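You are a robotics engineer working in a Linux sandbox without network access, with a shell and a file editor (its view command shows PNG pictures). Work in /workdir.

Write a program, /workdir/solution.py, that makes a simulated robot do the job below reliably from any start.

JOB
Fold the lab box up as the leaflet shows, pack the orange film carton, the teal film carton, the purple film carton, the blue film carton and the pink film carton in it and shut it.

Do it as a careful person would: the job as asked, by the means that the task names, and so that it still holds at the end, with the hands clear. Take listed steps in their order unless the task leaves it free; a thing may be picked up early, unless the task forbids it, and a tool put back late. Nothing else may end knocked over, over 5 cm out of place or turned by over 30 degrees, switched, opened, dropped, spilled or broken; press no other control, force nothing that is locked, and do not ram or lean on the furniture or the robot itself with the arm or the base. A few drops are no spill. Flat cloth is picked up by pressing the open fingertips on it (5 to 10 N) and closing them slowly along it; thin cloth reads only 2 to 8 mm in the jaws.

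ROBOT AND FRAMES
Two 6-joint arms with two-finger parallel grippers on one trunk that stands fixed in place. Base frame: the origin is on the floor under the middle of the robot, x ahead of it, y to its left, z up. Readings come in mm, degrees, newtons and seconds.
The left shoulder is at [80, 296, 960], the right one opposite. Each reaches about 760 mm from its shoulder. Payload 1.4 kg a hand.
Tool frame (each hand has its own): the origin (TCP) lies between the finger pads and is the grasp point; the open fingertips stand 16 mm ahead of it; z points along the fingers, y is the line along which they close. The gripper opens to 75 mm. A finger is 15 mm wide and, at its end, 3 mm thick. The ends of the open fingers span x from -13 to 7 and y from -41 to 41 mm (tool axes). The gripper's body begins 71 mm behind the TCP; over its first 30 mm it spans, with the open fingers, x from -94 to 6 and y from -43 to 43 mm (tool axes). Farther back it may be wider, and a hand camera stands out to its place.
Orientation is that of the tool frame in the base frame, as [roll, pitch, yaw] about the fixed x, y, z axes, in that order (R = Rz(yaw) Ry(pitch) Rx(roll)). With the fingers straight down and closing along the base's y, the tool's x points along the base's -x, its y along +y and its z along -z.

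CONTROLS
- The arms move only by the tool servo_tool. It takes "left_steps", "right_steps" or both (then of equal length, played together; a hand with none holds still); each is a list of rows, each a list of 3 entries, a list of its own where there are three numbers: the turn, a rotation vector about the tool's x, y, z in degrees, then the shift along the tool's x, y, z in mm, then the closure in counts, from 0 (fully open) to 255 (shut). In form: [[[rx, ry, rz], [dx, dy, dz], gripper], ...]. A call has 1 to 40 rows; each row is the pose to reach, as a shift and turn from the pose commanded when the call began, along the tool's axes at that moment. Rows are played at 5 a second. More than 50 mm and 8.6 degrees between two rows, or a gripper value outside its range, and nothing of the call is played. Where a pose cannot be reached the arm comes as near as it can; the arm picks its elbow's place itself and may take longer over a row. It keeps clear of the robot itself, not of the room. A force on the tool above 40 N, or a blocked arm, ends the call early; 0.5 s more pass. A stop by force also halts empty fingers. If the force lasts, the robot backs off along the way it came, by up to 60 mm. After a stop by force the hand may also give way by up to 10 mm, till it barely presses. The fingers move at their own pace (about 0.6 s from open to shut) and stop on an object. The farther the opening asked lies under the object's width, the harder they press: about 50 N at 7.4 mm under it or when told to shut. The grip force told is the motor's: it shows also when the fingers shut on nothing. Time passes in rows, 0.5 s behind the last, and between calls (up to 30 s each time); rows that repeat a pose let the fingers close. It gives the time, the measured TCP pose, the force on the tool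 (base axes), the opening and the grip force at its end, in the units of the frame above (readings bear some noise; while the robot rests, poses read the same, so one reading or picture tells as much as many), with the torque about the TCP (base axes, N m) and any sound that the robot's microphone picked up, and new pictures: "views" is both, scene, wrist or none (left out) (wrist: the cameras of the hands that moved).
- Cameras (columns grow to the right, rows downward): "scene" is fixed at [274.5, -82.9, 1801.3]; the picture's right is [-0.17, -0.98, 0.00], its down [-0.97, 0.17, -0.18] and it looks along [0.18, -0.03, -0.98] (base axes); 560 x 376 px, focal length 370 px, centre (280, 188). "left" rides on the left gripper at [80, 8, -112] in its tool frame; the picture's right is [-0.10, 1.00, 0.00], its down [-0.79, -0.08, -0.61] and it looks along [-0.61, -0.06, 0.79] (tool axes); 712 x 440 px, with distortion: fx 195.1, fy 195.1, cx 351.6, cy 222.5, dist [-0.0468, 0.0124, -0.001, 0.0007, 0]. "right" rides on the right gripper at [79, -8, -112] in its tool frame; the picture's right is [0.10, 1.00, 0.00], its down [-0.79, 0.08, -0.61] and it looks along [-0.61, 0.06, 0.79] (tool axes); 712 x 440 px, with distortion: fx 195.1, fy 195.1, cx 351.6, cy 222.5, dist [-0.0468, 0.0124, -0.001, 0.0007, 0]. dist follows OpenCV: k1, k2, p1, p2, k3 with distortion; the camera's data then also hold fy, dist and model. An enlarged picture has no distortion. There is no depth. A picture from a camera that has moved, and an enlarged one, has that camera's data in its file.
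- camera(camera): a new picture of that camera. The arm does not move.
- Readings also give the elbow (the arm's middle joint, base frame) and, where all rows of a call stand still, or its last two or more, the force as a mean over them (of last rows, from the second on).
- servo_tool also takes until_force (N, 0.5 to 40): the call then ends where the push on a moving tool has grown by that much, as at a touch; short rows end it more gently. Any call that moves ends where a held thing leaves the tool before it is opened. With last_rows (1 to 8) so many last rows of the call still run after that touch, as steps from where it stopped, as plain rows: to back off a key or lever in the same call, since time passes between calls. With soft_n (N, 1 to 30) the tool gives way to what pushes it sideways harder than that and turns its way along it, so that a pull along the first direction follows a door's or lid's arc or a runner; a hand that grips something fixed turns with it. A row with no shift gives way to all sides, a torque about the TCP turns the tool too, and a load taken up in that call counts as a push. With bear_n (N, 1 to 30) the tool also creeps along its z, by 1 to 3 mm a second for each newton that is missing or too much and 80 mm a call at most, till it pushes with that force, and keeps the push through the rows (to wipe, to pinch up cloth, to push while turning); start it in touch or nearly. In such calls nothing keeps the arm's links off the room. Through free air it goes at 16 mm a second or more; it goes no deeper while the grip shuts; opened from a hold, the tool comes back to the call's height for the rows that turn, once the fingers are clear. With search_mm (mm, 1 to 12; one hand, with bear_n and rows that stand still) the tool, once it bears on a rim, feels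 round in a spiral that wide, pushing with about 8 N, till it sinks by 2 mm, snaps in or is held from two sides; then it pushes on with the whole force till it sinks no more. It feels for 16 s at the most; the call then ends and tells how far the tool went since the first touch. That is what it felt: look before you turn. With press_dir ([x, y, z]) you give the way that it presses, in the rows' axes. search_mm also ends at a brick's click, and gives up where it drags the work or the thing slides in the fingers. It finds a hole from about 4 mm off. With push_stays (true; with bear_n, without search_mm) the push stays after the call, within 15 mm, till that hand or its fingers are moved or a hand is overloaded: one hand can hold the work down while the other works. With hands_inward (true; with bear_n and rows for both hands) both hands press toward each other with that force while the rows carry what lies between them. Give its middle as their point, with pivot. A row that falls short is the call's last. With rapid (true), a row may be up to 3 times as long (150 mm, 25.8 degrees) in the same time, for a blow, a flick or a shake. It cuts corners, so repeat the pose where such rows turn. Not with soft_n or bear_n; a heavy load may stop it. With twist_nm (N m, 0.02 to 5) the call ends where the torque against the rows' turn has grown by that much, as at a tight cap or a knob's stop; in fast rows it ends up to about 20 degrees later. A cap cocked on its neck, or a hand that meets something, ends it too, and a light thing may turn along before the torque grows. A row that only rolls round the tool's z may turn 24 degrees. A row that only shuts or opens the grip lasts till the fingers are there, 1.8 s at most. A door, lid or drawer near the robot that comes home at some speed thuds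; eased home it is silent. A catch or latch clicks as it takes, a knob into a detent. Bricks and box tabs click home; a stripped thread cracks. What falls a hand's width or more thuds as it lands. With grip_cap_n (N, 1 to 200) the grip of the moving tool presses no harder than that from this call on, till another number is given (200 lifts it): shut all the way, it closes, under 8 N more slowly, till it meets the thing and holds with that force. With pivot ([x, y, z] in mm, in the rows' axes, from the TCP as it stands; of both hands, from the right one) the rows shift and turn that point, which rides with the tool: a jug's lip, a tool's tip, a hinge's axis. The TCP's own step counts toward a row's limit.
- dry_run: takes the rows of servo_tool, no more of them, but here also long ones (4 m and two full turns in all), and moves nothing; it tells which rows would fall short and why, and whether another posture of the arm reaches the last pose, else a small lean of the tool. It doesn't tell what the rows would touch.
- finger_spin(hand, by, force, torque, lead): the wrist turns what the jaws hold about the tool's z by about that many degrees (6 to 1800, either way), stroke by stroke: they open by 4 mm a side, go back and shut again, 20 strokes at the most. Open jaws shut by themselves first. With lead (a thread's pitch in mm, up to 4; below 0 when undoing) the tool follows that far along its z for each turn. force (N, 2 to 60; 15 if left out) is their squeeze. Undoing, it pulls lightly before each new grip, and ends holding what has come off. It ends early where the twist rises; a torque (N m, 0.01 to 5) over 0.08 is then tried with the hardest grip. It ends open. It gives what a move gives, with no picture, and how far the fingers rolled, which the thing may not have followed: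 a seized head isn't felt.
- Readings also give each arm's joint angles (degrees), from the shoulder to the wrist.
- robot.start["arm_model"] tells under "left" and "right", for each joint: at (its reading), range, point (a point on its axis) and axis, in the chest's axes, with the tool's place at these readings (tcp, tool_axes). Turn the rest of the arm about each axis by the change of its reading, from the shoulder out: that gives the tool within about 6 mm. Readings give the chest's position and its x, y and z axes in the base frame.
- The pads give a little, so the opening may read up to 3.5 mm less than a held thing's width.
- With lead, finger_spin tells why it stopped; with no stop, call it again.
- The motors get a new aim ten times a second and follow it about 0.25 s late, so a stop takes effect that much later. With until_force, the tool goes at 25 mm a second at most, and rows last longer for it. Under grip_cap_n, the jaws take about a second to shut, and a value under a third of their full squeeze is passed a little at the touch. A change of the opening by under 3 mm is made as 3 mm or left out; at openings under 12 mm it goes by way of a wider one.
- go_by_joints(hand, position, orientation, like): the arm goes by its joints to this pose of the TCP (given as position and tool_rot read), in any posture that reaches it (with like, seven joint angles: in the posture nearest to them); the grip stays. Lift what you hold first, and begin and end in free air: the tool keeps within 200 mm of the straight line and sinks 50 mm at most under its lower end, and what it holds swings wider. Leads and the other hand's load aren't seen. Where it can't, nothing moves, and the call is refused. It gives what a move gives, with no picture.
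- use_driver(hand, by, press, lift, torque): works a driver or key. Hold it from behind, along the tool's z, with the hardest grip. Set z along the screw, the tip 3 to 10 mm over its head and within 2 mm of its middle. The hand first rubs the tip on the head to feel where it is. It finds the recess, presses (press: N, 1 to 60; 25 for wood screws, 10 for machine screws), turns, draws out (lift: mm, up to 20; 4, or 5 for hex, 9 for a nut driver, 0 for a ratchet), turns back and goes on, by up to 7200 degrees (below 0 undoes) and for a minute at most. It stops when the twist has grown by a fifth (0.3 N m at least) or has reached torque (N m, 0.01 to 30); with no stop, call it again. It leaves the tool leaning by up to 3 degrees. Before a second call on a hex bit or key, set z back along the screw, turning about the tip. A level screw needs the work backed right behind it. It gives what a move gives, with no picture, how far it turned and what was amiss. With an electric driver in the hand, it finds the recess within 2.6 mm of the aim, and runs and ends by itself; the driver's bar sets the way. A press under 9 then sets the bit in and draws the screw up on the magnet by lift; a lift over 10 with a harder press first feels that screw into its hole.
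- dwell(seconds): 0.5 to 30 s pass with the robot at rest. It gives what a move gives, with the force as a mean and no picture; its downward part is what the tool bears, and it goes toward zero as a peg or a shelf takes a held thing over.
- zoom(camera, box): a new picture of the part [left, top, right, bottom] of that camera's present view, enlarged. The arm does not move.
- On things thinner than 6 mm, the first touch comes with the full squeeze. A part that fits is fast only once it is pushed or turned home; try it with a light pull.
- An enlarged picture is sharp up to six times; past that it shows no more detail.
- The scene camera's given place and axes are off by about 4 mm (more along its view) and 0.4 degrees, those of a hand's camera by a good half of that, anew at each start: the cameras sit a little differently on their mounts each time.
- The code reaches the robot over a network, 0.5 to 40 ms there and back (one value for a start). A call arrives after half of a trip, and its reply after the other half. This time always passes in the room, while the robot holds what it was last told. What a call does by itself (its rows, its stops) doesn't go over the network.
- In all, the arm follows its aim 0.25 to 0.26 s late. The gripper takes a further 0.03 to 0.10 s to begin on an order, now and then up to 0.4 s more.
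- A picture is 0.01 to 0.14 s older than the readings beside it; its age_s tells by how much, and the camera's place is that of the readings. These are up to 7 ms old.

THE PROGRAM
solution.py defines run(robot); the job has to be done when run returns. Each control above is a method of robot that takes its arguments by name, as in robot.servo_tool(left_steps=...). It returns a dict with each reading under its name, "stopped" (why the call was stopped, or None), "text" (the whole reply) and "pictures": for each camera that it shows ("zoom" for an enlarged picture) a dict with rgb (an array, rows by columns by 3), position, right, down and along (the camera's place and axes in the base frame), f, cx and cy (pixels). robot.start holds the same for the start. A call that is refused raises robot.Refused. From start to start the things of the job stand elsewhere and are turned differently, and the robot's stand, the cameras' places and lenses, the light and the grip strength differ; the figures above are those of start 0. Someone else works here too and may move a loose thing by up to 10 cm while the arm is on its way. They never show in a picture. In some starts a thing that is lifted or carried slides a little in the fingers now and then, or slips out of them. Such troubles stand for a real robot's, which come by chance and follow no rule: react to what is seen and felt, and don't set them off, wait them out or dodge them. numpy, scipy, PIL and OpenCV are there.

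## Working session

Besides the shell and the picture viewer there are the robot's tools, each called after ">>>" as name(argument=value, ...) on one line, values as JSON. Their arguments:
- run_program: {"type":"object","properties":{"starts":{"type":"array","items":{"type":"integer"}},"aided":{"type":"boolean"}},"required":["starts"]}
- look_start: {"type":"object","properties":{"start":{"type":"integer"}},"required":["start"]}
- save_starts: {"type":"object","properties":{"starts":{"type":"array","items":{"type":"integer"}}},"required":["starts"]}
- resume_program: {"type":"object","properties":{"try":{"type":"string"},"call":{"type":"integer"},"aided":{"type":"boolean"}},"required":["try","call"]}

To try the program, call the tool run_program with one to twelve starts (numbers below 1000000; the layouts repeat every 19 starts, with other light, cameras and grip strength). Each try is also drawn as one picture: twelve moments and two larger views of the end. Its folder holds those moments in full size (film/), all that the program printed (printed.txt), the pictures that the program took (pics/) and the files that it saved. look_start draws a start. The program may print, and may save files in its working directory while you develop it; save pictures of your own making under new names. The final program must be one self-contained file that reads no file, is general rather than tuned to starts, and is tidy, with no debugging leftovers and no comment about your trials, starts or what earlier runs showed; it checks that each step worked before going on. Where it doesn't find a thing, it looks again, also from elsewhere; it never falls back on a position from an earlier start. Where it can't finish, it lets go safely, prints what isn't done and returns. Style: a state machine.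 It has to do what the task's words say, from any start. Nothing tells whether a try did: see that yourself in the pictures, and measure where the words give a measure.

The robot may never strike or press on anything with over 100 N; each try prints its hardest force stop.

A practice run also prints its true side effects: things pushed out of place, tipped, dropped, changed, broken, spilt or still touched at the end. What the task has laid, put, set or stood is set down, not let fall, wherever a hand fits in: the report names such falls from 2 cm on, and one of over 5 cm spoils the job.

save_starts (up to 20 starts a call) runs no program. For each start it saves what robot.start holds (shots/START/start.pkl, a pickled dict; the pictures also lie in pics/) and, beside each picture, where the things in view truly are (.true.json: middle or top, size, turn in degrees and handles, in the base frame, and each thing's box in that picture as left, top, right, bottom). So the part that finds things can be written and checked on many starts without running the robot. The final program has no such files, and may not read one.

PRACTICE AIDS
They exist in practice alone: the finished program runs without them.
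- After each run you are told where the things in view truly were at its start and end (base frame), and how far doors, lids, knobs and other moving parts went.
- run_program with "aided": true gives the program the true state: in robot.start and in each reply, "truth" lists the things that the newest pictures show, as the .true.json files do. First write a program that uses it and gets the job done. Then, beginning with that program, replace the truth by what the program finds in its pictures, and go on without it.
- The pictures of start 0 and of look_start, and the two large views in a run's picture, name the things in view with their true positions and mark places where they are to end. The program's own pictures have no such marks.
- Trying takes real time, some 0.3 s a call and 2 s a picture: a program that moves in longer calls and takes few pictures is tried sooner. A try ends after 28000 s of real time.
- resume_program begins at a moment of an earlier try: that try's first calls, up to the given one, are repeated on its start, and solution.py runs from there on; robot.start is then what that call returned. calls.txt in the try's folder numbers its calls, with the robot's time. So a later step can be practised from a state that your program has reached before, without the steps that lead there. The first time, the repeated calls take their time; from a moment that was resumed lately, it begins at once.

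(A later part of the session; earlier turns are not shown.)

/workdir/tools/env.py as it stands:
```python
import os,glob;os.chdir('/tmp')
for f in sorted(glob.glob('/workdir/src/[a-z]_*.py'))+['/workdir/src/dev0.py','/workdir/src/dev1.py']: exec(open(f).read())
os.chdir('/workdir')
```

```bash
cd /workdir && cat src/m_pack.py
```

```text
# ---------------------------------------------------------------- handling the cartons

ROBOT_FRONT = np.array([(x, y, z) for x in (130, 166) for y in range(-600, 601, 10) for z in (817, 841, 865)], float)
STEEPEST_PRESS = 42   # the pitch up to which the fingertips touch with their pads
# In the box, in the order of packing: where a carton is lowered, where it is slid to, and its yaw.
PLACES = {LONG: [((-30, -15), (-44, -33), 90), ((30, -15), (44, -33), 90), ((0, -15), (0, -33), 90)],
          SHORT: [((22, 31), (32, 31), 0), ((-38, 31), (-32, 31), 0)]}


def corners_of(name, T):
    return apply(T, CUBE * CARTONS[name][0])


def hand_fits(arm, T, opening, obstacles):
    """Whether the arm reaches a pose, and the hand is clear there of the table and of these points."""
    return (arm.reaches(T) and apply(T, [(112, -24, -100), (112, 24, -100)])[:, 2].min() > TABLE + 16
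            and not any_inside(hand_solids(T, opening, True), obstacles))


def tip_height(T, opening):
    """How high the lowest corner of the fingertips is over the table."""
    return apply(T, list(product((7, -8), (-opening / 2 - 2, opening / 2 + 2), TIP[2:])))[:, 2].min() - TABLE


def awkwardness(pitch, lean, along):
    return abs(pitch) + 3 * abs(lean) + 2 * abs(along)


class Grasp:
    """A way to hold a carton: the tool's pose in the carton's frame."""

    def __init__(self, size, hand, flip, hold, gap):
        pitch, lean, along = hold
        self.hand, self.opening, self.exact = hand, size[1] + gap + abs(lean) / 3, awkwardness(*hold) <= 15
        T = Aim(np.eye(4), (along, 0, 0), rot("z", flip) @ rot("x", lean) @ rot("y", -pitch), 0, (0, 0, 9)).pose
        clearance = 3 if not self.exact else size[2] - (21 if size == LONG else 18)
        self.pose = shift(0, 0, clearance - tip_height(on_table(0, 0) @ T, size[1])) @ T
        self.approach = (size[2] - clearance + 14) / -T[2, 2]
        self.cost = awkwardness(*hold) + 3 * (24 - gap)


HOLDS = [(pitch, lean, along) for pitch, lean, along in product((0, 15, 28, 38, -15, -25), (0, 9, -9, 17, -17), (0, 16, -16))
         if awkwardness(pitch, lean, along) <= 55]
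GRASPS = {size: sorted((Grasp(size, *choice) for choice in product(HANDS, (0, 180), HOLDS, (24, 12))), key=lambda grasp: grasp.cost)
          for size in (LONG, SHORT)}


class Packer:
    SURVEY = (((340, 100, 1000), 8), ((400, 190, 980), 25), ((420, 60, 930), 25))   # places and pitches to look from

    def __init__(self, rig, sight):
        self.rig, self.sight = rig, sight
        self.cartons, self.table = {}, None
        self.packed = {}   # for each carton in the box, its entry of PLACES
        self.load = None   # the hand, the carton in it and the carton's pose in the tool's frame
        self.lost, self.handled = set(), []

    def camera_view(self, hand):
        arm = self.rig.arms[hand]
        return self.rig.picture(hand), arm.pose @ arm.mount

    def survey_aims(self, hand):
        return [Aim(np.eye(4), np.multiply(place, (1, SIDE[hand], 1)), tilt(hand, pitch=pitch), WIDEST)
                for place, pitch in self.SURVEY]

    def take_turn(self, hand):
        self.rig.rest(other_hand(hand), self.clear_height())

    def clear_height(self):
        return max(edge_points(self.sight.state)[:, 2].max() - TABLE + 35, 90)

    def search(self, names):
        """Look all over the table for cartons."""
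        if not names:
            return
        views = []
        for hand in HANDS:
            self.take_turn(hand)
            for aim in self.survey_aims(hand):
                self.rig.travel(hand, aim, self.clear_height())
                views.append(self.camera_view(hand))
        for name in names:
            T = find_carton(views, name)
            if T is None:
                raise Trouble(f"the {name} carton is not to be seen")
            self.cartons[name] = T
            self.lost.discard(name)

    def obstacles(self, name, state=None):
        """Points on all that a hand must not touch while it works on this carton, with the box in that state."""
        state = self.sight.state if state is None else state
        lid = apply(panel_places(state)[PANEL_NAMES.index("lid")], list(product(range(-60, 61, 20), range(-250, -100, 20), [CARD])))
        return np.vstack([ROBOT_FRONT, self.table.obstacles, edge_points(state)[::2], lid,
                          *[apply(T, TOP * CARTONS[other][0]) for other, T in self.cartons.items() if other != name]])

    def fits(self, grasp, T, obstacles, opening=None):
        tool = T @ grasp.pose
        return all(hand_fits(self.rig.arms[grasp.hand], U, opening or grasp.opening, obstacles)
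                   for U in (tool, shift(0, 0, 30) @ tool, tool @ shift(0, 0, -grasp.approach)))

    def free_spots(self, name, barred, near):
        """Poses on the bare table, outside the barred cells and off the other cartons; the nearest first."""
        others = footprint([corners_of(other, T) for other, T in self.cartons.items() if other != name])
        free, spots = np.uint8(self.table.free & ~barred & ~widened(others, 14)), []
        for yaw in range(-90, 90, 15):
            shape = footprint([corners_of(name, pose(rot("z", yaw)))], np.full(2, -12 * CELL), (25, 25))
            room = cv2.erode(free, np.uint8(shape))[::3, ::3] > 0
            spots += [(x, y, yaw) for x, y, _ in GRID[::3, ::3][room]]
        return [on_table(*spot) for spot in sorted(spots, key=near)]

    def handy(self, name, open_box):
        """A test of whether a hand could take a carton from a pose into the box, once that is in this state."""
        size, obstacles = CARTONS[name][0], self.obstacles(name, open_box)
        inside = on_table(*open_box[PLACE]) @ pose(rot("z", PLACES[size][0][2]))
        grasps = [grasp for grasp in GRASPS[size] if grasp.exact and grasp.cost < 20
                  and self.rig.arms[grasp.hand].reaches(inside @ grasp.pose)]
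        return lambda T: any(self.fits(grasp, T, obstacles) for grasp in grasps)

    def plan_move(self, name, barred, open_box):
        """A grasp, and a free spot that is handy for packing."""
        size, T, obstacles, handy = CARTONS[name][0], self.cartons[name], self.obstacles(name), self.handy(name, open_box)
        for grasp in islice((grasp for grasp in GRASPS[size] if self.fits(grasp, T, obstacles)), 8):
            x, y, _ = arm_base(grasp.hand)
            spots = self.free_spots(name, barred | (GRID[..., 1] * SIDE[grasp.hand] < -150),
                                    lambda spot: np.hypot(spot[0] - x, spot[1] - y) + 0.5 * np.hypot(*(spot[:2] - T[:2, 3])))
            for spot in spots[:400]:
                if self.fits(grasp, spot, obstacles, size[1] + 12) and handy(spot):
                    return grasp, spot
        return None

    def plan_drag(self, name):
        """For a carton that no grasp reaches: a hand, its pose with the fingertips on the carton's top, and a way
        to drag it. The way runs about along the carton, which would roll if it were dragged sideways."""
        size, T, obstacles = CARTONS[name][0], self.cartons[name], self.obstacles(name)

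        def graspable(way):
            return any(self.fits(grasp, shift(*way) @ T, obstacles) for grasp in GRASPS[size])

        if graspable(np.zeros(3)):
            return None
        hand = "left" if T[1, 3] > 0 else "right"
        ahead = unit((T[:3, 3] - arm_base(hand)) * (1, 1, 0))
        yaws = np.degrees(np.arctan2(ahead[1], ahead[0])) + np.array([0, 12, -12, 25, -25, 40, -40])
        turns = [rot("z", yaw) @ rot("y", -pitch) for pitch, yaw in product((20, 32, 38, STEEPEST_PRESS, 45, 47.5, 50), yaws)
                 if pitch <= STEEPEST_PRESS or abs(wrap(yaw - yaw_of(T), 180)) < 72 - size[1]]
        ways = [T[:3, :3] @ rot("z", aside) @ (length, 0, 0) for aside in (0, 17, -17, 35, -35) for length in (100, 70, 45, -45, -70, -100)]
        ways = [way for way in sorted(ways, key=ahead.dot) if self.table.free[footprint([[T[:3, 3] + way]])].any()]
        for way, turn in product([*filter(graspable, ways), *[way for way in ways if way @ ahead < -20]], turns):
            tool = Aim(np.eye(4), apply(T, (0, 0, size[2])), turn, 0, TIP_EDGE).pose
            steps = [shift(*way * s) for s in np.linspace(0, 1, 5)]
            if (all(hand_fits(self.rig.arms[hand], step @ tool, 0, obstacles) for step in steps)
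                    and not any_inside(np.array([solid(corners_of(name, step @ T), 3) for step in steps[1:]]), obstacles - (0, 0, 10))):
                return hand, tool, way
        return None

    def next_place(self, name):
        return next(place for place in PLACES[CARTONS[name][0]] if place not in self.packed.values())

    def place_in_box(self, name):
        *places, yaw = self.packed.get(name) or self.next_place(name)
        return [self.sight.box @ pose(rot("z", yaw), (*place, CARD)) for place in places]

    def plan_packing(self, name):
        """A grasp that also fits into the box, and the half turn that the carton is to get there."""
        size, obstacles, places = CARTONS[name][0], self.obstacles(name), self.place_in_box(name)
        for grasp, turn in product(GRASPS[size], (pose(), pose(rot("z", 180)))):
            if (grasp.exact and self.fits(grasp, self.cartons[name], obstacles)
                    and self.fits(grasp, shift(0, 0, 25) @ places[0] @ turn, obstacles, size[1])
                    and all(self.rig.arms[grasp.hand].reaches(place @ turn @ grasp.pose, 5) for place in places)):
                return grasp, turn
        return None

    def settle(self, hand, T, opening):
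        """Move to a pose, and make up for what the readings then show to be missing."""
        arm, missing = self.rig.arms[hand], np.zeros(3)
        for _ in range(3):
            self.rig.move(hand, Aim.of(shift(*missing) @ T, opening), pace=10)
            error = apply(T, TIP) - apply(arm.pose, TIP)
            if np.linalg.norm(error[:2]) < 1.5:
                break
            missing += 0.8 * error
        return shift(missing[0], missing[1], 0)

    def look_closely(self, hand, name):
        """Measure a carton under the hand anew, and note which others have been moved. Returns whether it was seen."""
        view, found = self.camera_view(hand), False
        for other, known in self.cartons.items():
            like, T = max((sighting for sighting in sightings(*view, other) if distance(sighting[1], known) < 130),
                          key=lambda sighting: sighting[0], default=(0, known))
            if like > 0.4 if other == name else like > 0.7 and distance(T, known) > 25 and other not in self.packed:
                self.cartons[other] = T if T[:3, 0] @ known[:3, 0] > 0 else T @ pose(rot("z", 180))
                found |= other == name
        return found

    def approach(self, hand, name, tool, opening):
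        """Bring a hand near its pose at a carton and look. Returns whether the carton still lies about as it did."""
        planned = self.cartons[name]
        self.handled.append(name)
        self.take_turn(hand)
        self.rig.travel(hand, Aim.of(self.rig.arms[hand].raised(tool @ shift(0, 0, -50), 70), opening), self.clear_height())
        if not self.look_closely(hand, name):
            self.lost.add(name)
            return False
        return distance(self.cartons[name], planned) < 12 and abs(yaw_of(inverse(planned) @ self.cartons[name])) < 12

    def pull(self, name, hand, tool, way):
        """Drag a carton under shut fingertips. If they slant too much to take it along, they pinch its top instead."""
        def on(s, up, press=0, pull=0, opening=0):
            return Aim.of(shift(*way * s + (0, 0, up)) @ tool, opening, TIP_EDGE, pull * unit(way) - (0, 0, press))

        planned, rig = self.cartons[name], self.rig
        if not self.approach(hand, name, tool, WIDEST):
            return
        tool = shift(*(self.cartons[name] - planned)[:3, 3]) @ tool
        tool = self.settle(hand, on(0, 15).pose, 0) @ tool
        self.lost.add(name)
        rig.move(hand, on(0, -3), on(0, -3, 2), pace=4)
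        if -tool[2, 2] > np.cos(np.radians(STEEPEST_PRESS + 1)):
            rig.move(hand, on(0, -3, 4), on(0.1, -3, 4, 2), on(1, -3, 4, 2), on(1, 0), on(1, 20), pace=4)
        else:
            top = tip_height(rig.arms[hand].pose, 0) - CARTONS[name][0][2]
            rig.move(hand, on(0, top + 8), *[on(0, top + 8, opening=WIDEST)] * 4, on(0, top - 15, opening=WIDEST), pace=4)
            rig.set_jaws(hand, 0, rows=10, grip_cap_n=8)
            with suppress(Trouble):
                rig.move(hand, on(1, top - 12), pace=4)
            rig.set_jaws(hand, WIDEST, grip_cap_n=200)
        self.lost.remove(name)
        self.cartons[name] = shift(*way) @ self.cartons[name]
        self.approach(hand, name, on(1, 0).pose, WIDEST)

    def pick(self, name, grasp):
        """Take a carton up. Returns False if it no longer lies as planned."""
        hand, arm = grasp.hand, self.rig.arms[grasp.hand]
        if not self.approach(hand, name, self.cartons[name] @ grasp.pose, grasp.opening):
            return False
        tool = self.cartons[name] @ grasp.pose
        tool = self.settle(hand, tool @ shift(0, 0, -grasp.approach), grasp.opening) @ tool
        self.rig.move(hand, *[Aim.of(shift(0, 0, -down) @ tool, grasp.opening)
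                              for down in (0, *[tip_height(tool, grasp.opening) + 12] * 2)], pace=6)
        table = tip_height(arm.pose, grasp.opening) + 1   # where the readings put the table that the fingertips now touch
        if table > 14:
            return False
        self.rig.move(hand, Aim.of(shift(0, 0, table) @ tool, grasp.opening), pace=4)
        self.rig.set_jaws(hand, 0, rows=8, grip_cap_n=8)
        width = CARTONS[name][0][1]
        if not width - 5 < arm.opening < width + 9:
            self.rig.set_jaws(hand, grasp.opening, grip_cap_n=200)
            return False
        held = inverse(shift(0, 0, arm.pose[2, 3] - arm.aim.pose[2, 3]) @ grasp.pose)
        self.load = hand, name, held
        self.rig.move(hand, Aim.of(shift(0, 0, 30) @ arm.aim.pose, 0), Aim.of(arm.raised(arm.aim.pose, 70), 0), pace=10)
        self.in_hand(hand, name, held)
        return True

    def in_hand(self, hand, name, held):
        """Measure how far a carton has slid along the fingers."""
        arm, picture = self.rig.arms[hand], self.rig.picture(hand)
        if arm.opening < 15:
            raise Trouble(f"the {name} carton slipped out")
        fits = [fit_carton(picture, arm.mount, name, reaches, lambda p: held @ shift(p[0], 0, 0), [(0.1,)])
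                for _, reaches in colour_patches(picture, name)[-1:]]
        return next((held @ shift(slid, 0, 0) for like, (slid,) in fits if like > 0.5), held)

    def put(self, hand, name, held, lowered, final):
        """Lower a held carton, slide it to its final pose and let go. Returns False if it comes down on something."""
        arm, tool = self.rig.arms[hand], inverse(held)
        lead = self.settle(hand, shift(0, 0, 52 if lowered is not final else 30) @ lowered @ tool, 0)
        self.rig.move(hand, Aim.of(lead @ shift(0, 0, 4) @ lowered @ tool, 0), pace=6)
        if arm.pose[2, 3] - arm.aim.pose[2, 3] > 10:
            return False
        self.rig.move(hand, *[Aim.of(lead @ shift(0, 0, up) @ final @ tool, 0) for up in (3, -4, -4)], pace=4)
        self.load, self.cartons[name] = None, final
        self.rig.set_jaws(hand, arm.opening + 7, grip_cap_n=200)
        self.rig.move(hand, Aim.of(shift(0, 0, 35) @ arm.aim.pose, arm.aim.opening), pace=7)
        return True

    def lay_down(self, spot):
        hand, name, held = self.load
        self.rig.travel(hand, Aim.of(self.rig.arms[hand].raised(spot @ inverse(held), 70), 0), self.clear_height())
        if not self.put(hand, name, self.in_hand(hand, name, held), spot, spot):
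            raise Trouble(f"the {name} carton came down on something")

    def unload(self):
        """After trouble: lay a carton that is still held back where it lay, or note that it is lost."""
        if self.load:
            hand, name, _ = self.load
            arm = self.rig.arms[hand]
            self.lost.add(name)
            try:
                self.rig.set_jaws(hand, 0, rows=8)
                if arm.opening > 20:
                    self.lay_down(self.cartons[name])
            finally:
                self.load = None

    def move(self, name, barred, open_box):
        """Try to lay a carton where it is handy, off the barred cells. Returns False if there is no way to."""
        plan = self.plan_move(name, barred, open_box)
        if plan and self.pick(name, plan[0]):
            self.lay_down(plan[1])
        return bool(plan)

    def pack(self, name):
        """Try to pack a carton. Returns False if there is no way to."""
        plan = self.plan_packing(name)
        if plan and self.pick(name, plan[0]):
            self.lay_in(plan[1])
        return bool(plan)

    def drag(self, name):
        """Try to drag a carton nearer. Returns False if there is no way to, or no need."""
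        plan = self.plan_drag(name)
        if plan:
            self.pull(name, *plan)
        return bool(plan)

    def lay_in(self, turn):
        hand, name, held = self.load
        for _ in range(3):
            self.rig.travel(hand, Aim.of(self.rig.arms[hand].raised(self.place_in_box(name)[0] @ turn @ inverse(held), 90), 0), self.clear_height())
            self.sight.look(hand)
            held = self.in_hand(hand, name, held)
            if self.put(hand, name, held, *[place @ turn for place in self.place_in_box(name)]):
                self.packed[name] = self.next_place(name)
                return self.check_box(hand)
        raise Trouble(f"the {name} carton does not go in")

    def check_box(self, hand):
        """Look into the box. A carton that is not in its place there counts as lost."""
        self.rig.move(hand, Aim.of(self.rig.arms[hand].raised(self.rig.arms[hand].aim.pose, 100), WIDEST))
        view = self.sight.look(hand)
        for name in list(self.packed) if view else ():
            self.cartons[name] = self.place_in_box(name)[1]
            if not shows_top(view.picture, view.camera(self.sight.state), name, self.cartons[name]):
                del self.packed[name]
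                self.lost.add(name)
```

```bash
cd /workdir && cat src/z_job.py src/h_cartons.py
```

```text
# ---------------------------------------------------------------- the job, as a state machine

BLANK_AT, TRAY_AT, LID_AT, FAR_WING_AT, PACK_AT = (346, 45), (390, 40), (364, 100), (325, 100), (345, 20)
# Where the box and the hands come lower than a carton's top while the box is folded, as x and y ranges.
WORK_AREAS = (((150, 510), (-265, 230)), ((150, 530), (-110, 130)), ((150, 565), (-80, 60)), ((230, 420), (230, 360)), ((150, 300), (-380, 0)))
OPEN_BOX = {"floor": 0, "back": 35, "lid": 0, "flap": 60}   # the creases that are not square while it is packed


class Job:
    """Each state does one step, checks it and names the next state. After trouble it is entered anew."""

    def __init__(self, robot):
        self.rig = Rig(robot)
        self.sight = Sight(self.rig)
        self.folder, self.packer = Folder(self.rig, self.sight), Packer(self.rig, self.sight)

    def run(self, state="survey"):
        troubles, reason = 0, "it took too many steps"
        for _ in range(90):
            try:
                state, troubles = getattr(self, state)(), 0
            except Trouble as trouble:
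                troubles, reason = troubles + 1, trouble
                self.withdraw()
            if state == "done":
                print("The box is folded, packed and shut.")
                return
            if troubles == 4:
                break
        self.withdraw()
        print(f"Not done: '{state.replace('_', ' ')}' and all that follows it, because {reason}.")

    def withdraw(self):
        """Put down what is held, let go of the box and take both hands away."""
        with suppress(Trouble):
            self.packer.unload()
        for hand in sorted(HANDS, key=lambda hand: -self.rig.arms[hand].aim.force[2]):
            arm = self.rig.arms[hand]
            for _ in range(3):
                with suppress(Trouble):
                    self.rig.move(hand, *[Aim.of(arm.pose, arm.opening + 14 * (arm.grip > 3 and arm.opening > 1))] * 4, grip_cap_n=200)
                    self.rig.rest(hand, self.packer.clear_height())
                    break

    def survey(self):
        """Find the blank and the cartons, and learn each arm's errors from views of the blank."""
        rig, sight, views = self.rig, self.sight, []
        for hand in HANDS:
            rig.jump(hand, pose(DOWN, (300, 300 * SIDE[hand], 980)))
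        for hand in HANDS:
            overview, *others = self.packer.survey_aims(hand)
            for aim in (overview, *others):
                rig.travel(hand, aim)
                if sight.look(hand, moved=0, turned_by=180):
                    views.append(sight.last)
                    break
            else:
                raise Trouble("the blank is not to be seen")
            self.measure_mount(hand)
            closer = [Aim(np.eye(4), np.multiply(place, (1, SIDE[hand], 1)), tilt(hand, *turn), WIDEST) for place, turn in (
                ((390, 70, 830), (0, -75)), ((350, 170, 850), (40, 0)), ((340, 110, 860), (15, 60)), ((330, 110, 880), (0, -20, 30)))]
            for aim in closer + others:
                rig.travel(hand, aim)
                if sight.look(hand, moved=0):
                    views.append(sight.last)
            rig.rest(hand)
        views = [(view, sight.redone(view, state)) for view, state in views]
        for name in CARTONS:
            self.packer.cartons[name] = find_carton([(view.picture, view.camera(state)) for view, state in views], name)
            if self.packer.cartons[name] is None:
                self.packer.search([name])
        self.packer.table = TableMap(views, panel_corners(sight.state), [corners_of(*item) for item in self.packer.cartons.items()])
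        return "clear_space"

    def measure_mount(self, hand):
        """Find the camera's place on the hand from its view of the fingertips over the card."""
        arm, found = self.rig.arms[hand], []
        for along in ((90, 60, 20) if hand == "left" else (-190, -150, -60)):
            x, y, _ = apply(self.sight.box, (20, along, 0))
            T = Aim(np.eye(4), (max(x - 45, 290), y, TABLE + 65), np.eye(3), WIDEST).pose
            self.rig.travel(hand, Aim.of(arm.raised(T, 0), WIDEST), 60)
            picture = Picture(self.rig.call("zoom", camera=hand, box=[275, 155, 430, 250])["pictures"]["zoom"])
            mount = mount_from_fingertips(picture, arm.mount, WIDEST)
            if mount is not None and np.linalg.norm(mount - arm.mount) < 10:
                found.append(mount)
        if found:
            arm.mount = np.median(found, axis=0)

    def spot(self, place, hand):
        """A place for the box, shifted for a hand that works close to the robot's body and is not where it reads."""
        return place[0] + 0.7 * self.sight.state[OFFSET[hand]][6], place[1]

    def blank_on_its_way(self):
        steps = np.repeat([self.sight.state], 8, axis=0)
        steps[:, PLACE] = np.linspace(self.sight.state[PLACE], (*BLANK_AT, 0), 8)
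        return footprint([np.vstack(panel_corners(state)) for state in steps])

    def clear_space(self):
        """Move the cartons that lie where the box is to be folded, and those that it would put out of reach.
        A carton for which its hand finds no room is laid in the middle, for the other hand."""
        packer, open_box = self.packer, self.sight.state.copy()
        open_box[PLACE], open_box[ANGLES] = (*PACK_AT, 0), [OPEN_BOX.get(name, 90) for name in PANELS]
        barred = footprint([list(product(*area)) for area in WORK_AREAS]) | widened(self.blank_on_its_way(), 10)
        middle = footprint([list(product((300, 450), (-80, 80)))])
        packer.search(list(packer.lost))
        in_the_way = [name for name, T in packer.cartons.items() if (footprint([corners_of(name, T)]) & barred).any()]
        awkward = [name for name, T in packer.cartons.items() if not packer.handy(name, open_box)(T)]
        aside = widened(barred, 8)
        if (any(packer.move(name, cells, open_box) for cells in (aside, ~middle) for name in in_the_way)
                or any(packer.move(name, aside, open_box) for name in awkward)
                or any(packer.drag(name) for name in awkward + in_the_way)):
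            return "clear_space"
        if in_the_way:
            packer.lost.update(in_the_way)
            raise Trouble("there is no room to fold the box")
        return "place_blank"

    def place_blank(self):
        return "fold_sides" if self.folder.slide(*BLANK_AT) else "clear_space"

    def fold_sides(self):
        """Each side in turn is slid to where the hands get at it, worked up off the table and creased."""
        folder = self.folder
        for name, place, pinned in (("far side", BLANK_AT, (-8, 50, CARD)), ("near side", self.spot(TRAY_AT, "left"), (25, 58, CARD))):
            flat = folder.angle(name) <= LIFTED
            if folder.angle(name) > 78:
                continue
            if folder.slide(*place, tolerance=7 if flat else 12):
                self.rig.rest("right")
                if flat:
                    folder.lift("left", name)
                else:
                    folder.hold("left", pinned, 36, -90, 25)
                    folder.set_crease(name, 85, 156, folder.lay_over)
            return "fold_sides"
        return "fold_ears" if folder.slide(*self.spot(TRAY_AT, "left"), tolerance=10) else "fold_sides"

    def fold_ears(self):
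        folder = self.folder
        for hand, holder, end in (("right", "left", "back"), ("left", "right", "front")):
            self.rig.rest(hand)
            folder.hold(holder, (-4, 50 * SIDE[holder], CARD), 33, -90)
            for name, top in ((f"far {end} ear", 130), (f"near {end} ear", 138)):
                folder.set_crease(name, 78, top, folder.swing_ear)
        for name in ("far side", "near side"):
            folder.set_crease(name, 82, 106, folder.nudge_side)
        return "roll_front_wall"

    def roll_front_wall(self):
        folder, loose = self.folder, {"front": (10, 96)}
        if not self.rig.arms["right"].aim.force.any():
            folder.hold("right", (-4, -50, CARD), 33, -90)
        folder.inspect("left", "front", loose if folder.angle("front") > 20 else None)
        folder.lift("left", "inner", 11)
        clicks = self.rig.clicks
        folder.roll_front()
        folder.press_tabs(clicks)
        if self.rig.clicks > clicks:
            self.sight.expect({"rim": 88, "inner": 92})
        folder.inspect("left", "front", loose)
        if folder.angle("front") < 82:
            raise Trouble("the tabs do not hold")
        self.sight.expect({"front": 90, "rim": 88, "inner": 92, "far side": 90, "near side": 90,
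                           "far front ear": 90, "near front ear": 90}, 1)
        return "square_back_ears"

    def square_back_ears(self):
        """The sides are firm now. The back wall can rise only if the ears are out of its way."""
        folder, ears = self.folder, ("far back ear", "near back ear")
        self.rig.rest("left")
        self.rig.rest("right")
        folder.hold("left", (0, 68, 49), 45, 0, 18)
        folder.inspect("right", "tray", {name: about(folder.angle(name), 20, 20) for name in ears})
        for name, top in zip(ears, (133, 142)):
            folder.set_crease(name, 86, top, folder.swing_ear)
        return "crease_lid"

    def crease_lid(self):
        """Crease the flap and the wings while the lid still lies on the table."""
        folder = self.folder
        for place, panels in ((LID_AT, [("flap", 58, 112), ("near wing", 87, 150)]), (FAR_WING_AT, [("far wing", 87, 147)])):
            if all(folder.angle(name) > least - 6 for name, least, *_ in panels):
                continue
            folder.carry(*self.spot(place, "right"))
            self.rig.rest("left")
            folder.inspect("right", "flap")
            for name, *_ in panels:
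                folder.lift("right", name)
            self.rig.rest("right")
            folder.hold("left", (0, -150, CARD), 35, -20)
            for panel in panels:
                folder.set_crease(*panel, folder.lay_over)
        return "raise_back_wall"

    def raise_back_wall(self):
        self.folder.carry(*PACK_AT)
        self.folder.inspect("right", "near wing")
        self.rig.rest("right")
        self.folder.set_crease("back", 25, 90, self.folder.bend_back_wall)
        return "pack"

    def pack(self):
        """Pack one carton, the long ones first; or else lay one where it can be packed from."""
        packer = self.packer
        packer.search(list(packer.lost))
        left = [name for name in CARTONS if name not in packer.packed]
        if not left:
            return "shut"
        due = [name for name in left if CARTONS[name][0] == CARTONS[left[0]][0]]
        barred = widened(footprint(panel_corners(self.sight.state)), 30)
        if (any(packer.pack(name) for name in due) or any(packer.drag(name) for name in due)
                or any(packer.move(name, barred, self.sight.state) for name in sorted(left, key=packer.handled.count))):
            return "pack"
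        packer.lost.update(left)
        raise Trouble("a carton is out of reach")

    def shut(self):
        self.rig.rest("right", OVER_LID)
        self.folder.tuck_flap(self.folder.bring_lid_over())
        self.folder.press_lid()
        return "check_lid"

    def check_lid(self):
        folder = self.folder
        self.rig.rest("right", OVER_LID)
        self.sight.expect({"back": 88, "flap": 85})
        for _ in range(2):
            folder.inspect("left", "front", {"lid": (-10, 98)})
        self.rig.rest("left")
        if folder.angle("lid") > 91:
            return "done"
        if folder.angle("lid") < 75:
            self.sight.expect({"back": 45, "lid": 45, "flap": 65}, 10)
            return "shut"
        self.rig.travel("right", folder.on_lid(90, 90, 20, 74, off=60), OVER_LID)
        folder.press_lid()
        raise Trouble("the lid does not stay shut")


def run(robot):
    Job(robot).run()


# ---------------------------------------------------------------- finding the cartons

LONG, SHORT = (75.0, 28.0, 28.0), (58.0, 37.0, 37.0)
# name: size, hue, tolerance of the hue, least saturation
CARTONS = {"orange": (LONG, 17, 10, 0.5), "teal": (LONG, 180, 22, 0.3), "purple": (LONG, 272, 26, 0.28),
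           "blue": (SHORT, 222, 14, 0.42), "pink": (SHORT, 336, 22, 0.29)}
CUBE = np.array([(x, y, z) for x in (-0.5, 0.5) for y in (-0.5, 0.5) for z in (0, 1)])
TOP = np.array(list(product(np.linspace(-0.5, 0.5, 13), np.linspace(-0.5, 0.5, 6), [1])))
COMPASS = np.array([rot("z", angle)[:2, 0] for angle in range(0, 360, 10)])


def colour_mask(picture, name):
    _, hue, tolerance, saturation = CARTONS[name]
    hsv = cv2.cvtColor(cv2.GaussianBlur(picture.rgb, (0, 0), 0.8), cv2.COLOR_RGB2HSV)
    return np.uint8((np.abs(wrap(hsv[..., 0] - hue)) < tolerance) & (hsv[..., 1] > saturation) & (hsv[..., 1] * hsv[..., 2] > 5))


def shows_top(picture, camera, name, T):
    """Whether a picture has a carton's colour where its top would be at T."""
    return sample(colour_mask(picture, name), picture.project(apply(inverse(camera) @ T, TOP * CARTONS[name][0]))).mean() > 0.25


def colour_patches(picture, name):
    """For the largest patches of a carton's colour: the middle, and how far each reaches all round the compass."""
    mask = cv2.morphologyEx(colour_mask(picture, name), cv2.MORPH_CLOSE, np.ones((3, 3)))
    contours = cv2.findContours(cv2.morphologyEx(mask, cv2.MORPH_OPEN, np.ones((3, 3))),
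                                cv2.RETR_EXTERNAL, cv2.CHAIN_APPROX_NONE)[0]
    return [(contour[:, 0].mean(0), (contour[:, 0] @ COMPASS.T).max(0) + 0.8)
            for contour in sorted(contours, key=cv2.contourArea)[-3:] if cv2.contourArea(contour) > 50]


def overhang(picture, camera, name, T, reaches):
    """By how many pixels a carton at T would stand out beyond a patch."""
    corners = picture.project(apply(inverse(camera) @ T, CUBE * CARTONS[name][0]))
    return (corners @ COMPASS.T).max(0) - reaches


def likeness(excess, reaches):
    """From 0 to 1. A carton may be partly hidden or in glare, but it cannot be smaller than its patch."""
    tolerance = 0.8 + 0.05 * reaches.mean()
    return np.exp(-(excess / tolerance) ** 2).mean() * np.exp(-(min(excess.min(), 0) / (3 * tolerance)) ** 2)


def fit_carton(picture, camera, name, reaches, placed, guesses, stiffness=0.0):
    """The best likeness and numbers for a pose placed(numbers), sought from each guess. The stiffness draws them to zero."""
    def misfit(numbers):
        excess = overhang(picture, camera, name, placed(numbers), reaches)
        return np.r_[np.where(excess < 0, excess, np.sqrt(np.log1p(excess ** 2))), numbers * stiffness]

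    numbers = min((least_squares(misfit, guess, max_nfev=25, ftol=1e-3) for guess in guesses), key=lambda fit: fit.cost).x
    return likeness(overhang(picture, camera, name, placed(numbers), reaches), reaches), numbers


def sightings(picture, camera, name):
    """Likeness and pose for each patch, taken as that carton lying on the table. The camera's height may be a little off."""
    found = []
    for middle, reaches in colour_patches(picture, name):
        ray = camera[:3, :3] @ picture.rays(middle)[0]
        way = (TABLE + CARTONS[name][0][2] / 2 - camera[2, 3]) / min(ray[2], -0.01)
        x, y, _ = camera[:3, 3] + way * ray
        if way < 650:
            like, numbers = fit_carton(picture, camera, name, reaches, lambda p: shift(0, 0, p[3]) @ on_table(*p[:3]),
                                       [(x, y, yaw, 0.1) for yaw in range(-80, 90, 30)], (0, 0, 0, 0.3))
            found.append((like, on_table(*numbers[:3])))
    return found


def find_carton(views, name):
    """The pose on which several (picture, camera) agree best, or None."""
    found = [sighting for picture, camera in views for sighting in sightings(picture, camera, name)]
    support = [like + sum(other ** 2 for other, U in found if distance(T, U) < 12) for like, T in found]
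    return found[np.argmax(support)][1] if max(support, default=0) > 0.9 else None
```

```bash
cd /workdir && cat src/dev0.py src/dev1.py tools/cam.py; ls runs/113_start11 | head -40; ls runs/113_start11 | wc -l
```

```text
import pickle, time, sys, os, traceback, copy
np.set_printoptions(precision=1,suppress=True,linewidth=200)
LOG=open('log.txt','w');VERB=0;STOP=FROM=None;FATAL=True;PICKS=30
def log(*a): print(*a,file=LOG,flush=True)
NAMES={'left side':'far side','right side':'near side','front wall':'front','wall top':'rim','inner wall':'inner','back wall':'back','lid flap':'flap','lid':'lid','left lid wing':'far wing','right lid wing':'near wing','left front ear':'far front ear','right front ear':'near front ear','left back ear':'far back ear','right back ear':'near back ear'}
def ab(n): return n if ' ' not in n else ''.join(w[0] for w in n.split()).upper()
class Spy:
    def __init__(s,robot): s.r=robot;s.start=robot.start;s.Refused=robot.Refused;s.n=0;s.t=0;s.ang={};s.things={};s.seen=[];s.G=np.eye(4);s.note(robot.start)
    def note(s,r):
        s.t=r.get('time_s',s.t)
        if r.get('truth'): s.seen=[NAMES[t['name'][8:]] for t in r['truth'] if t['name'][8:] in NAMES]
        for t in r.get('truth',[]):
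            s.things[t['name']]=t
            if t['name'][8:] in NAMES: s.ang[NAMES[t['name'][8:]]]=t['now']
    def true(s,n):
        t=s.things.get(n if n=='lab box' else n+' film carton')
        return np.eye(4) if t is None else s.G@pose(rot('z',t['yaw']-180),t['centre'][:2]+[t['foot_top_z'][0]])
    def __getattr__(s,f):
        def call(**k):
            r=getattr(s.r,f)(**k);s.n+=1;s.note(r)
            for l in r['text'].split('\n'):
                if not l.startswith(('stops so','time','left_','right_','chest','left joints','right joints')) and f not in('camera','zoom','dry_run'): log('  TEXT',s.n,l.replace('the commanded pose is now the measured one','CPM').replace(', approached as far as the arm can','')[:170],where())
            return r
        return call
def where(tb=None): return '>'.join(f.name for f in (tb or traceback.extract_stack()) if f.name not in('_run_module_as_main','_run_code','_run_module_code','run_path','run','<module>','<genexpr>','move_together','play','call','w','where','<lambda>','main','move','dplay'))[-70:]
def brief(T,p=360): return np.r_[T[:3,3],wrap(yaw_of(T),p)].round().astype(int)
def wrapm(cls,name,after=None,before=None):
    f=getattr(cls,name)
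    def w(self,*a,**k):
        if before: before(self,*a,**k)
        r=f(self,*a,**k)
        if after: after(self,r,*a,**k)
        return r
    setattr(cls,name,w)
def flat(o):
    if isinstance(o,(Job,Rig,Sight,Folder,Packer,Arm,Aim,TableMap)): return ('OBJ',type(o).__name__,{k:flat(v) for k,v in vars(o).items() if k not in('robot','last') and not(k in('rig','sight') and not isinstance(o,Job))})
    return {k:flat(v) for k,v in o.items()} if isinstance(o,dict) else o
def unflat(o):
    if isinstance(o,tuple) and len(o)==3 and isinstance(o[0],str) and o[0]=='OBJ':
        c=globals()[o[1]];x=c.__new__(c);vars(x).update({k:unflat(v) for k,v in o[2].items()});return x
    return {k:unflat(v) for k,v in o.items()} if isinstance(o,dict) else o
def save(tag,say=1):
    pickle.dump((flat(JOB),{k:v for k,v in vars(S).items() if k not in('r','start','Refused')},tag),open('st_%d.pkl'%S.n,'wb'));tag and say and log('#',tag,S.n,'t=%d'%S.t)
def restore(f,robot):
    global S,JOB
    j,s,tag=pickle.load(open(f,'rb'));S=Spy(robot);vars(S).update(s);JOB=unflat(j);JOB.rig.robot=S
    for o in(JOB.sight,JOB.folder,JOB.packer): o.rig=JOB.rig
    JOB.folder.sight=JOB.packer.sight=JOB.sight;return tag
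class Halt(Exception): pass
def overlay(view,state,k=2):
    im=cv2.resize(np.clip(255*(view.picture.rgb/np.percentile(view.picture.rgb,98))**.7,0,255).astype(np.uint8),None,fx=k,fy=k,interpolation=cv2.INTER_CUBIC)
    e=view.visible(state)
    if len(e[0]):
        u=view.locate(state,e[0])[1];g=view.strength(state,e,np.array([0.]))[:,0]
        for p,o,v in zip(u,e[1],g): cv2.circle(im,tuple(np.int32(((p+.5)*k-.5)*8)),7,((0,255,0) if o else (0,200,255)) if v>.4 else ((255,0,0) if o else (0,0,255)),-1,cv2.LINE_AA,3)
    return im
def packpic(p): return {**vars(p),'rgb':cv2.imencode('.png',p.rgb.astype(np.uint8))[1]}
def loadpic(d): p=Picture.__new__(Picture);vars(p).update(d);p.rgb=np.float32(cv2.imdecode(p.rgb,1));return p
def load_look(f):
    import types
    d=pickle.load(open(f,'rb'))
    return BoxView(loadpic(d['p']),d['hand'],{h:types.SimpleNamespace(joints=q,opening=o,mount=d['mount']) for h,(q,o) in d['postures'].items()}),d
def instrument():
    pre={}
    def b(self,hand,*a,**k): pre.update(prior=self.state.copy(),cov=self.covariance.copy(),old=dict(self.postures),args=(a,k))
    def a(self,ok,hand,loose=None,*a,**k):
        view,state=self.last;loose=loose or {}
        pickle.dump(dict(pre,pic=0,p=packpic(view.picture),hand=hand,mount=view.mount,postures=view.postures,state=state,ang=dict(S.ang),seen=S.seen,things=S.things,G=S.G,where=where()),open('look_%d.pkl'%S.n,'wb'))
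        g,n=view.agreement(state);d=brief(inverse(S.true('lab box'))@on_table(*state[PLACE]))[[0,1,3]]*bool(S.things)
        bad=['%s %.0f/%s'%(ab(k),state[ANGLE[k]],'%.0f'%S.ang[k] if k in S.seen else '?') for k in PANELS if k in loose or k in S.seen and abs(state[ANGLE[k]]-S.ang[k])>6 and k not in('rim','inner')]
        if VERB or bad or g<.7 or not ok or (abs(d).max()>6 and 'survey' not in where()): log('  look',S.n,hand[0],'' if ok else 'NO','%.2f'%g,n,d if abs(d).max()>3 else '',*bad)
    wrapm(Sight,'look',a,b)
    def enter(name):
        def f(self):
            if name=='clear_space' and S.things and np.allclose(S.G,np.eye(4)): log(' box',(brief(self.sight.box)-brief(S.true('lab box')))[[0,1,3]],*[(brief(T)-brief(S.true(n)))[:2] for n,T in self.packer.cartons.items()]);S.G=shift(0,0,1e-3)
            save(name) if name!=pre.get('st') else save(name,0);pre['st']=name
            if name==STOP: raise Halt
        return f
    for n in 'clear_space place_blank fold_sides fold_ears roll_front_wall square_back_ears crease_lid raise_back_wall pack shut check_lid'.split(): wrapm(Job,n,None,enter(n))
    def tr(self):
        e=sys.exc_info()[1];log('TROUBLE',S.n,e,where(traceback.extract_tb(e.__traceback__)) if e else '')
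        if FATAL: raise Halt
    wrapm(Job,'withdraw',None,tr)
    wrapm(Folder,'lay_over',None,lambda s,n,t:log(' lay',ab(n),round(t)))
    wrapm(Folder,'swing_ear',None,lambda s,n,t:log(' ear',ab(n),round(t)))
    wrapm(Packer,'pick',lambda s,r,n,g:not r and log('  -> no','%.1f'%s.rig.arms[g.hand].opening),lambda s,n,g:log(' pick',S.n,n,g.hand[0],'cost',g.cost,brief(s.cartons[n])))
    wrapm(Packer,'pull',lambda s,r,n,*a:log('  ->',brief(s.cartons[n],180),brief(S.true(n),180)),lambda s,n,h,t,w:log(' drag',S.n,n,brief(s.cartons[n],180),w.round(),'pitch %.0f'%np.degrees(np.arccos(-t[2,2]))))
    def put(s,r,h,n,held,lo,fin):
        if S.things: S.camera(camera=h)
        e=brief(inverse(fin)@S.true(n),180)*bool(S.things)
        if not r or abs(e).max()>6: log('  put',S.n,r,brief(fin),e)
    wrapm(Packer,'put',put)
    def ih(s,r,h,n,held):
        a=s.rig.arms[h];pickle.dump(dict(p=packpic(pre['pic']),mount=a.mount,name=n,held=held,tool=a.pose,true=S.true(n),t=S.things.get(n+' film carton'),opening=a.opening),open('hand_%d.pkl'%S.n,'wb'))
        D=inverse(held)@r;e=brief(inverse(a.pose@r)@S.true(n),180)*bool(S.things)
        if abs(e).max()>7 or abs(D[:3,3]).max()>5 or S.things and S.things[n+' film carton']['tilt']>4: log('  held',S.n,D[:3,3],turn_of(D[:3,:3]).round(),*((brief(inverse(a.pose@r)@S.true(n),180),S.things[n+' film carton']['tilt']) if S.things else ()))
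    def cv(s,r,h):
        a=s.rig.arms[h];pickle.dump(dict(p=packpic(r[0]),camera=r[1],tool=a.pose,opening=a.opening,things=S.things,G=S.G,cartons=s.cartons,where=where(),state=s.sight.state),open('cam_%d.pkl'%S.n,'wb'))
    wrapm(Packer,'camera_view',cv)
    wrapm(Packer,'search',None,lambda s,n:n and log(' search',*n))
    def sj(s,h,o,rows=4,**k):
        if k.get('grip_cap_n')==8: log(' -> z%.0f,%.0f'%(tip_height(s.arms[h].aim.pose,s.arms[h].opening),(s.arms[h].pose-s.arms[h].aim.pose)[2,3]))
    wrapm(Rig,'set_jaws',None,sj)
    def cap(s,*a):
        pre['picks']=pre.get('picks',0)+1
        if pre['picks']>PICKS: raise Halt
    wrapm(Packer,'approach',None,cap)
    wrapm(Rig,'picture',lambda s,r,c:pre.update(pic=r));wrapm(Packer,'in_hand',ih)
def run(robot):
    global S,JOB
    import glob;instrument()
    try:
        if not FROM: S=Spy(robot);JOB=Job(S);JOB.run()
        else:
            f='/workdir/runs/%s/st_%s.pkl'%tuple(FROM.split('@'));tag=restore(f,robot);JOB.rig.wait(.5);go(tag)
    except Halt: pass
    except Exception as e: log('CRASH',repr(e)[:300],[(f.name,f.lineno) for f in traceback.extract_tb(e.__traceback__)][1:])
    if S.things: S.camera(camera='scene')
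    log('END',S.n,'t=%d'%S.t,*['%s %.0f'%(ab(k),v) for k,v in S.ang.items() if abs(v)>2])
def go(tag): JOB.run(tag)
_S=pickle.load(open('/workdir/view/col.pkl','rb'))[0];_S[1]=(0,-44,0,-110,27);_S[:,4]=np.maximum(_S[:,4],2)
_I=_S[:,0].astype(int);_d=np.flatnonzero(_I==1);_J=np.r_[_I,_I[_d]+1];_X=_S[np.r_[np.arange(len(_I)),_d],1:]
def spheres(h,T,o):
    q=joints_for(h,T)[0];_,P,X=chain(h,q);s=SIDE[h]
    F=[T@np.diag([1,s,1,1.])]+[T@shift(0,k*o/2,0)@np.diag([1,k,1,1.]) for k in(1,-1)]
    z=T[:3,2];x=X[4]*-s;F.append(pose(np.c_[x,np.cross(z,x),z],P[4]))
    z=unit(P[4]-P[3]);F.append(pose(np.c_[x,np.cross(z,x),z],P[4]))
    z=unit(P[3]-P[2]);y=X[3];F.append(pose(np.c_[np.cross(y,z),y,z],P[3]));F=np.array(F)[_J]
    return np.einsum('kij,kj->ki',F[:,:3,:3],_X[:,:3])+F[:,:3,3]
def gap(a,b): return (np.linalg.norm(a[...,:,None,:]-b[...,None,:,:],axis=-1)-_X[:,3][:,None]-_X[:,3]).min()
def bodygap(a):
    k=_J<5;a=a[k];r=_X[k,3]
    return min((np.hypot(np.maximum(a[:,0]-163,0),np.maximum(abs(a[:,2]-841)-21,0))-r).min(),(np.hypot(a[:,0]-60,abs(a[:,1])-300)-60-r)[_J[k]<3].min())
def loaded(h,T,F,at=(0,0,16)):
    q=joints_for(h,T)[0];U,pts,axs=chain(h,q);return forward(h,q+np.degrees(np.cross(axs,apply(U,at)-pts)@np.array(F)/1000/STIFFNESS))
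def lowgap(a): return (a[:,2]-_X[:,3]-740)[(_J==0)|(_J>2)].min()

def check(B,L,R):
    """L,R: lists of (T in box frame, opening, force in box frame)"""
    out=[];S={}
    for h,P in zip(HANDS,(L,R)):
        Ts=[(U,o) for T,o,F in P for U in (B@T,loaded(h,B@T,B[:3,:3]@np.array(F,float)))]
        S[h]=np.array([spheres(h,U,o) for U,o in Ts])
        out+=[h[0],round(min(joints_for(h,U)[1] for U,o in Ts)),round(min(bodygap(a) for a in S[h])),round(min(lowgap(a) for a in S[h][::2]))]
    return out+['gap',round(gap(S['left'][:,None],S['right'][None]))]
_play=Rig.play
def dplay(self,rows,options):
    worst={}
    for row in rows[::2]+rows[-1:]:
        for k in (0,1):
            Ts={h:((row[h][0] if k else row[h][1].pose),row[h][1].opening) if h in row else ((a.command if k else a.pose),a.opening) for h,a in self.arms.items()}
            Sp={h:spheres(h,*Ts[h]) for h in HANDS}
            v={'gap':gap(*Sp.values())-8,'body':min(bodygap(Sp[h]) for h in row)-5,'joint':min(joints_for(h,Ts[h][0],NO_ERROR if k else self.arms[h].error)[1] for h in row)-2,'low':99 if k else min(lowgap(Sp[h]) for h in row)-15}
            for n in v: worst[n]=min(worst.get(n,99),v[n])
    bad={n:round(v) for n,v in worst.items() if v<(-7 if n=='gap' else -1)}
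    if bad: log('  TIGHT',S.n+1,bad,where())
    return _play(self,rows,options)
Rig.play=dplay
def trace(fn,names,hands='l',cam='left'):
    """log after each move inside function fn"""
    def a(rig,r,*a,**k):
        w=where()
        if not any(f in w for f in fn.split()) or 'travel' in w: return
        S.camera(camera=cam);B=inverse(S.true('lab box'));o=[]
        for h in HANDS:
            if h[0] in hands: m=rig.arms[h];o+=[h[0],apply(B@m.aim.pose,m.aim.at).round().astype(int),apply(B@m.pose,m.aim.at).round().astype(int),'o%.0f'%m.opening,m.force.round().astype(int)]
        save(None);log('  ',S.n,[round(S.ang[n]) if n in S.seen else None for n in names],*o,brief(S.true('lab box'))[[0,1,3]])
    wrapm(Rig,'move_together',a)
exec(open('/workdir/tools/env.py').read())
# cam.py run:call:name ...
ims=[]
for a in sys.argv[1:]:
    r,c,n=a.split(':');d=pickle.load(open('runs/%s/cam_%s.pkl'%(r.replace('_','_start'),c),'rb'));p=loadpic(d['p']);cam=d['camera']
    t=d['things'][n+' film carton'];true=pose(rot('z',t['yaw']),t['centre'][:2]+[t['foot_top_z'][0]])
    ss=sightings(p,cam,n);print(a,'true',brief(true,180),[('%.2f'%l,brief(T,180)) for l,T in ss],'tool',d['tool'][:3,3].round(),d['opening'])
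    k=2.5;im=cv2.resize(np.clip(255*(p.rgb/np.percentile(p.rgb,98))**.7,0,255).astype(np.uint8),None,fx=k,fy=k,interpolation=cv2.INTER_CUBIC)
    for T,col in [(true,(255,0,0))]+[(T,(0,255,0)) for l,T in ss]:
        for u in p.project(apply(inverse(cam)@T,CUBE*CARTONS[n][0])): cv2.circle(im,tuple(np.int32(u*k+k/2)),2,col,-1)
    u=p.project(apply(inverse(cam)@true,(0,0,15)))*k;x,y=int(np.clip(u[0],200,712*k-200)),int(np.clip(u[1],180,440*k-180))
    ims.append(im[y-180:y+180,x-200:x+200,::-1])
while len(ims)%3: ims.append(ims[0]*0)
cv2.imwrite('view/m.png',np.vstack([np.hstack(ims[i:i+3]) for i in range(0,len(ims),3)]))
calls.txt
cam_1000.pkl
cam_1022.pkl
cam_1046.pkl
cam_1065.pkl
cam_1068.pkl
cam_1071.pkl
cam_1076.pkl
cam_1079.pkl
cam_1082.pkl
cam_1091.pkl
cam_1094.pkl
cam_1097.pkl
cam_1102.pkl
cam_1105.pkl
cam_1108.pkl
cam_1117.pkl
cam_1120.pkl
cam_1123.pkl
cam_1128.pkl
cam_113.pkl
cam_1131.pkl
cam_1134.pkl
cam_135.pkl
cam_155.pkl
cam_158.pkl
cam_185.pkl
cam_188.pkl
cam_191.pkl
cam_196.pkl
cam_199.pkl
cam_202.pkl
cam_207.pkl
cam_69.pkl
cam_864.pkl
cam_881.pkl
cam_884.pkl
cam_887.pkl
cam_892.pkl
cam_895.pkl
193
```

```bash
cd /workdir && python3 tools/cam.py 113_11:1065:blue 113_11:1068:blue 113_11:1071:blue 113_11:1076:blue 113_11:1079:blue 113_11:1082:blue; ls runs/113_start11/film runs/113_start11/*.png
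```

```text
113_11:1065:blue true [ 489 -211  740  -73] [('0.21', array([ 541, -246,  740,  -29])), ('0.25', array([419, 504, 740,  25]))] tool [ 336.   99. 1016.] 74.7
113_11:1068:blue true [ 489 -211  740  -73] [('0.13', array([ 529, -266,  740,  -55])), ('0.37', array([ 507, -194,  740,  -51])), ('0.25', array([399, 483, 740,  77]))] tool [394. 192. 995.] 74.7
113_11:1071:blue true [ 489 -211  740  -73] [('0.37', array([ 520, -197,  740,  -76]))] tool [412.  57. 946.] 74.7
113_11:1076:blue true [ 489 -211  740  -73] [('0.31', array([ 549, -249,  740,  -30]))] tool [ 336.  -99. 1016.] 75.0
113_11:1079:blue true [ 489 -211  740  -73] [('0.32', array([ 514, -249,  740,  -75]))] tool [ 393. -191.  995.] 75.0
113_11:1082:blue true [ 489 -211  740  -73] [] tool [412. -58. 945.] 75.0
runs/113_start11/film.png

runs/113_start11/film:
00_0s.png
01_52s.png
02_111s.png
03_225s.png
04_360s.png
05_565s.png
06_789s.png
07_974s.png
08_1209s.png
09_1658s.png
10_2049s.png
11_2324s.png
```

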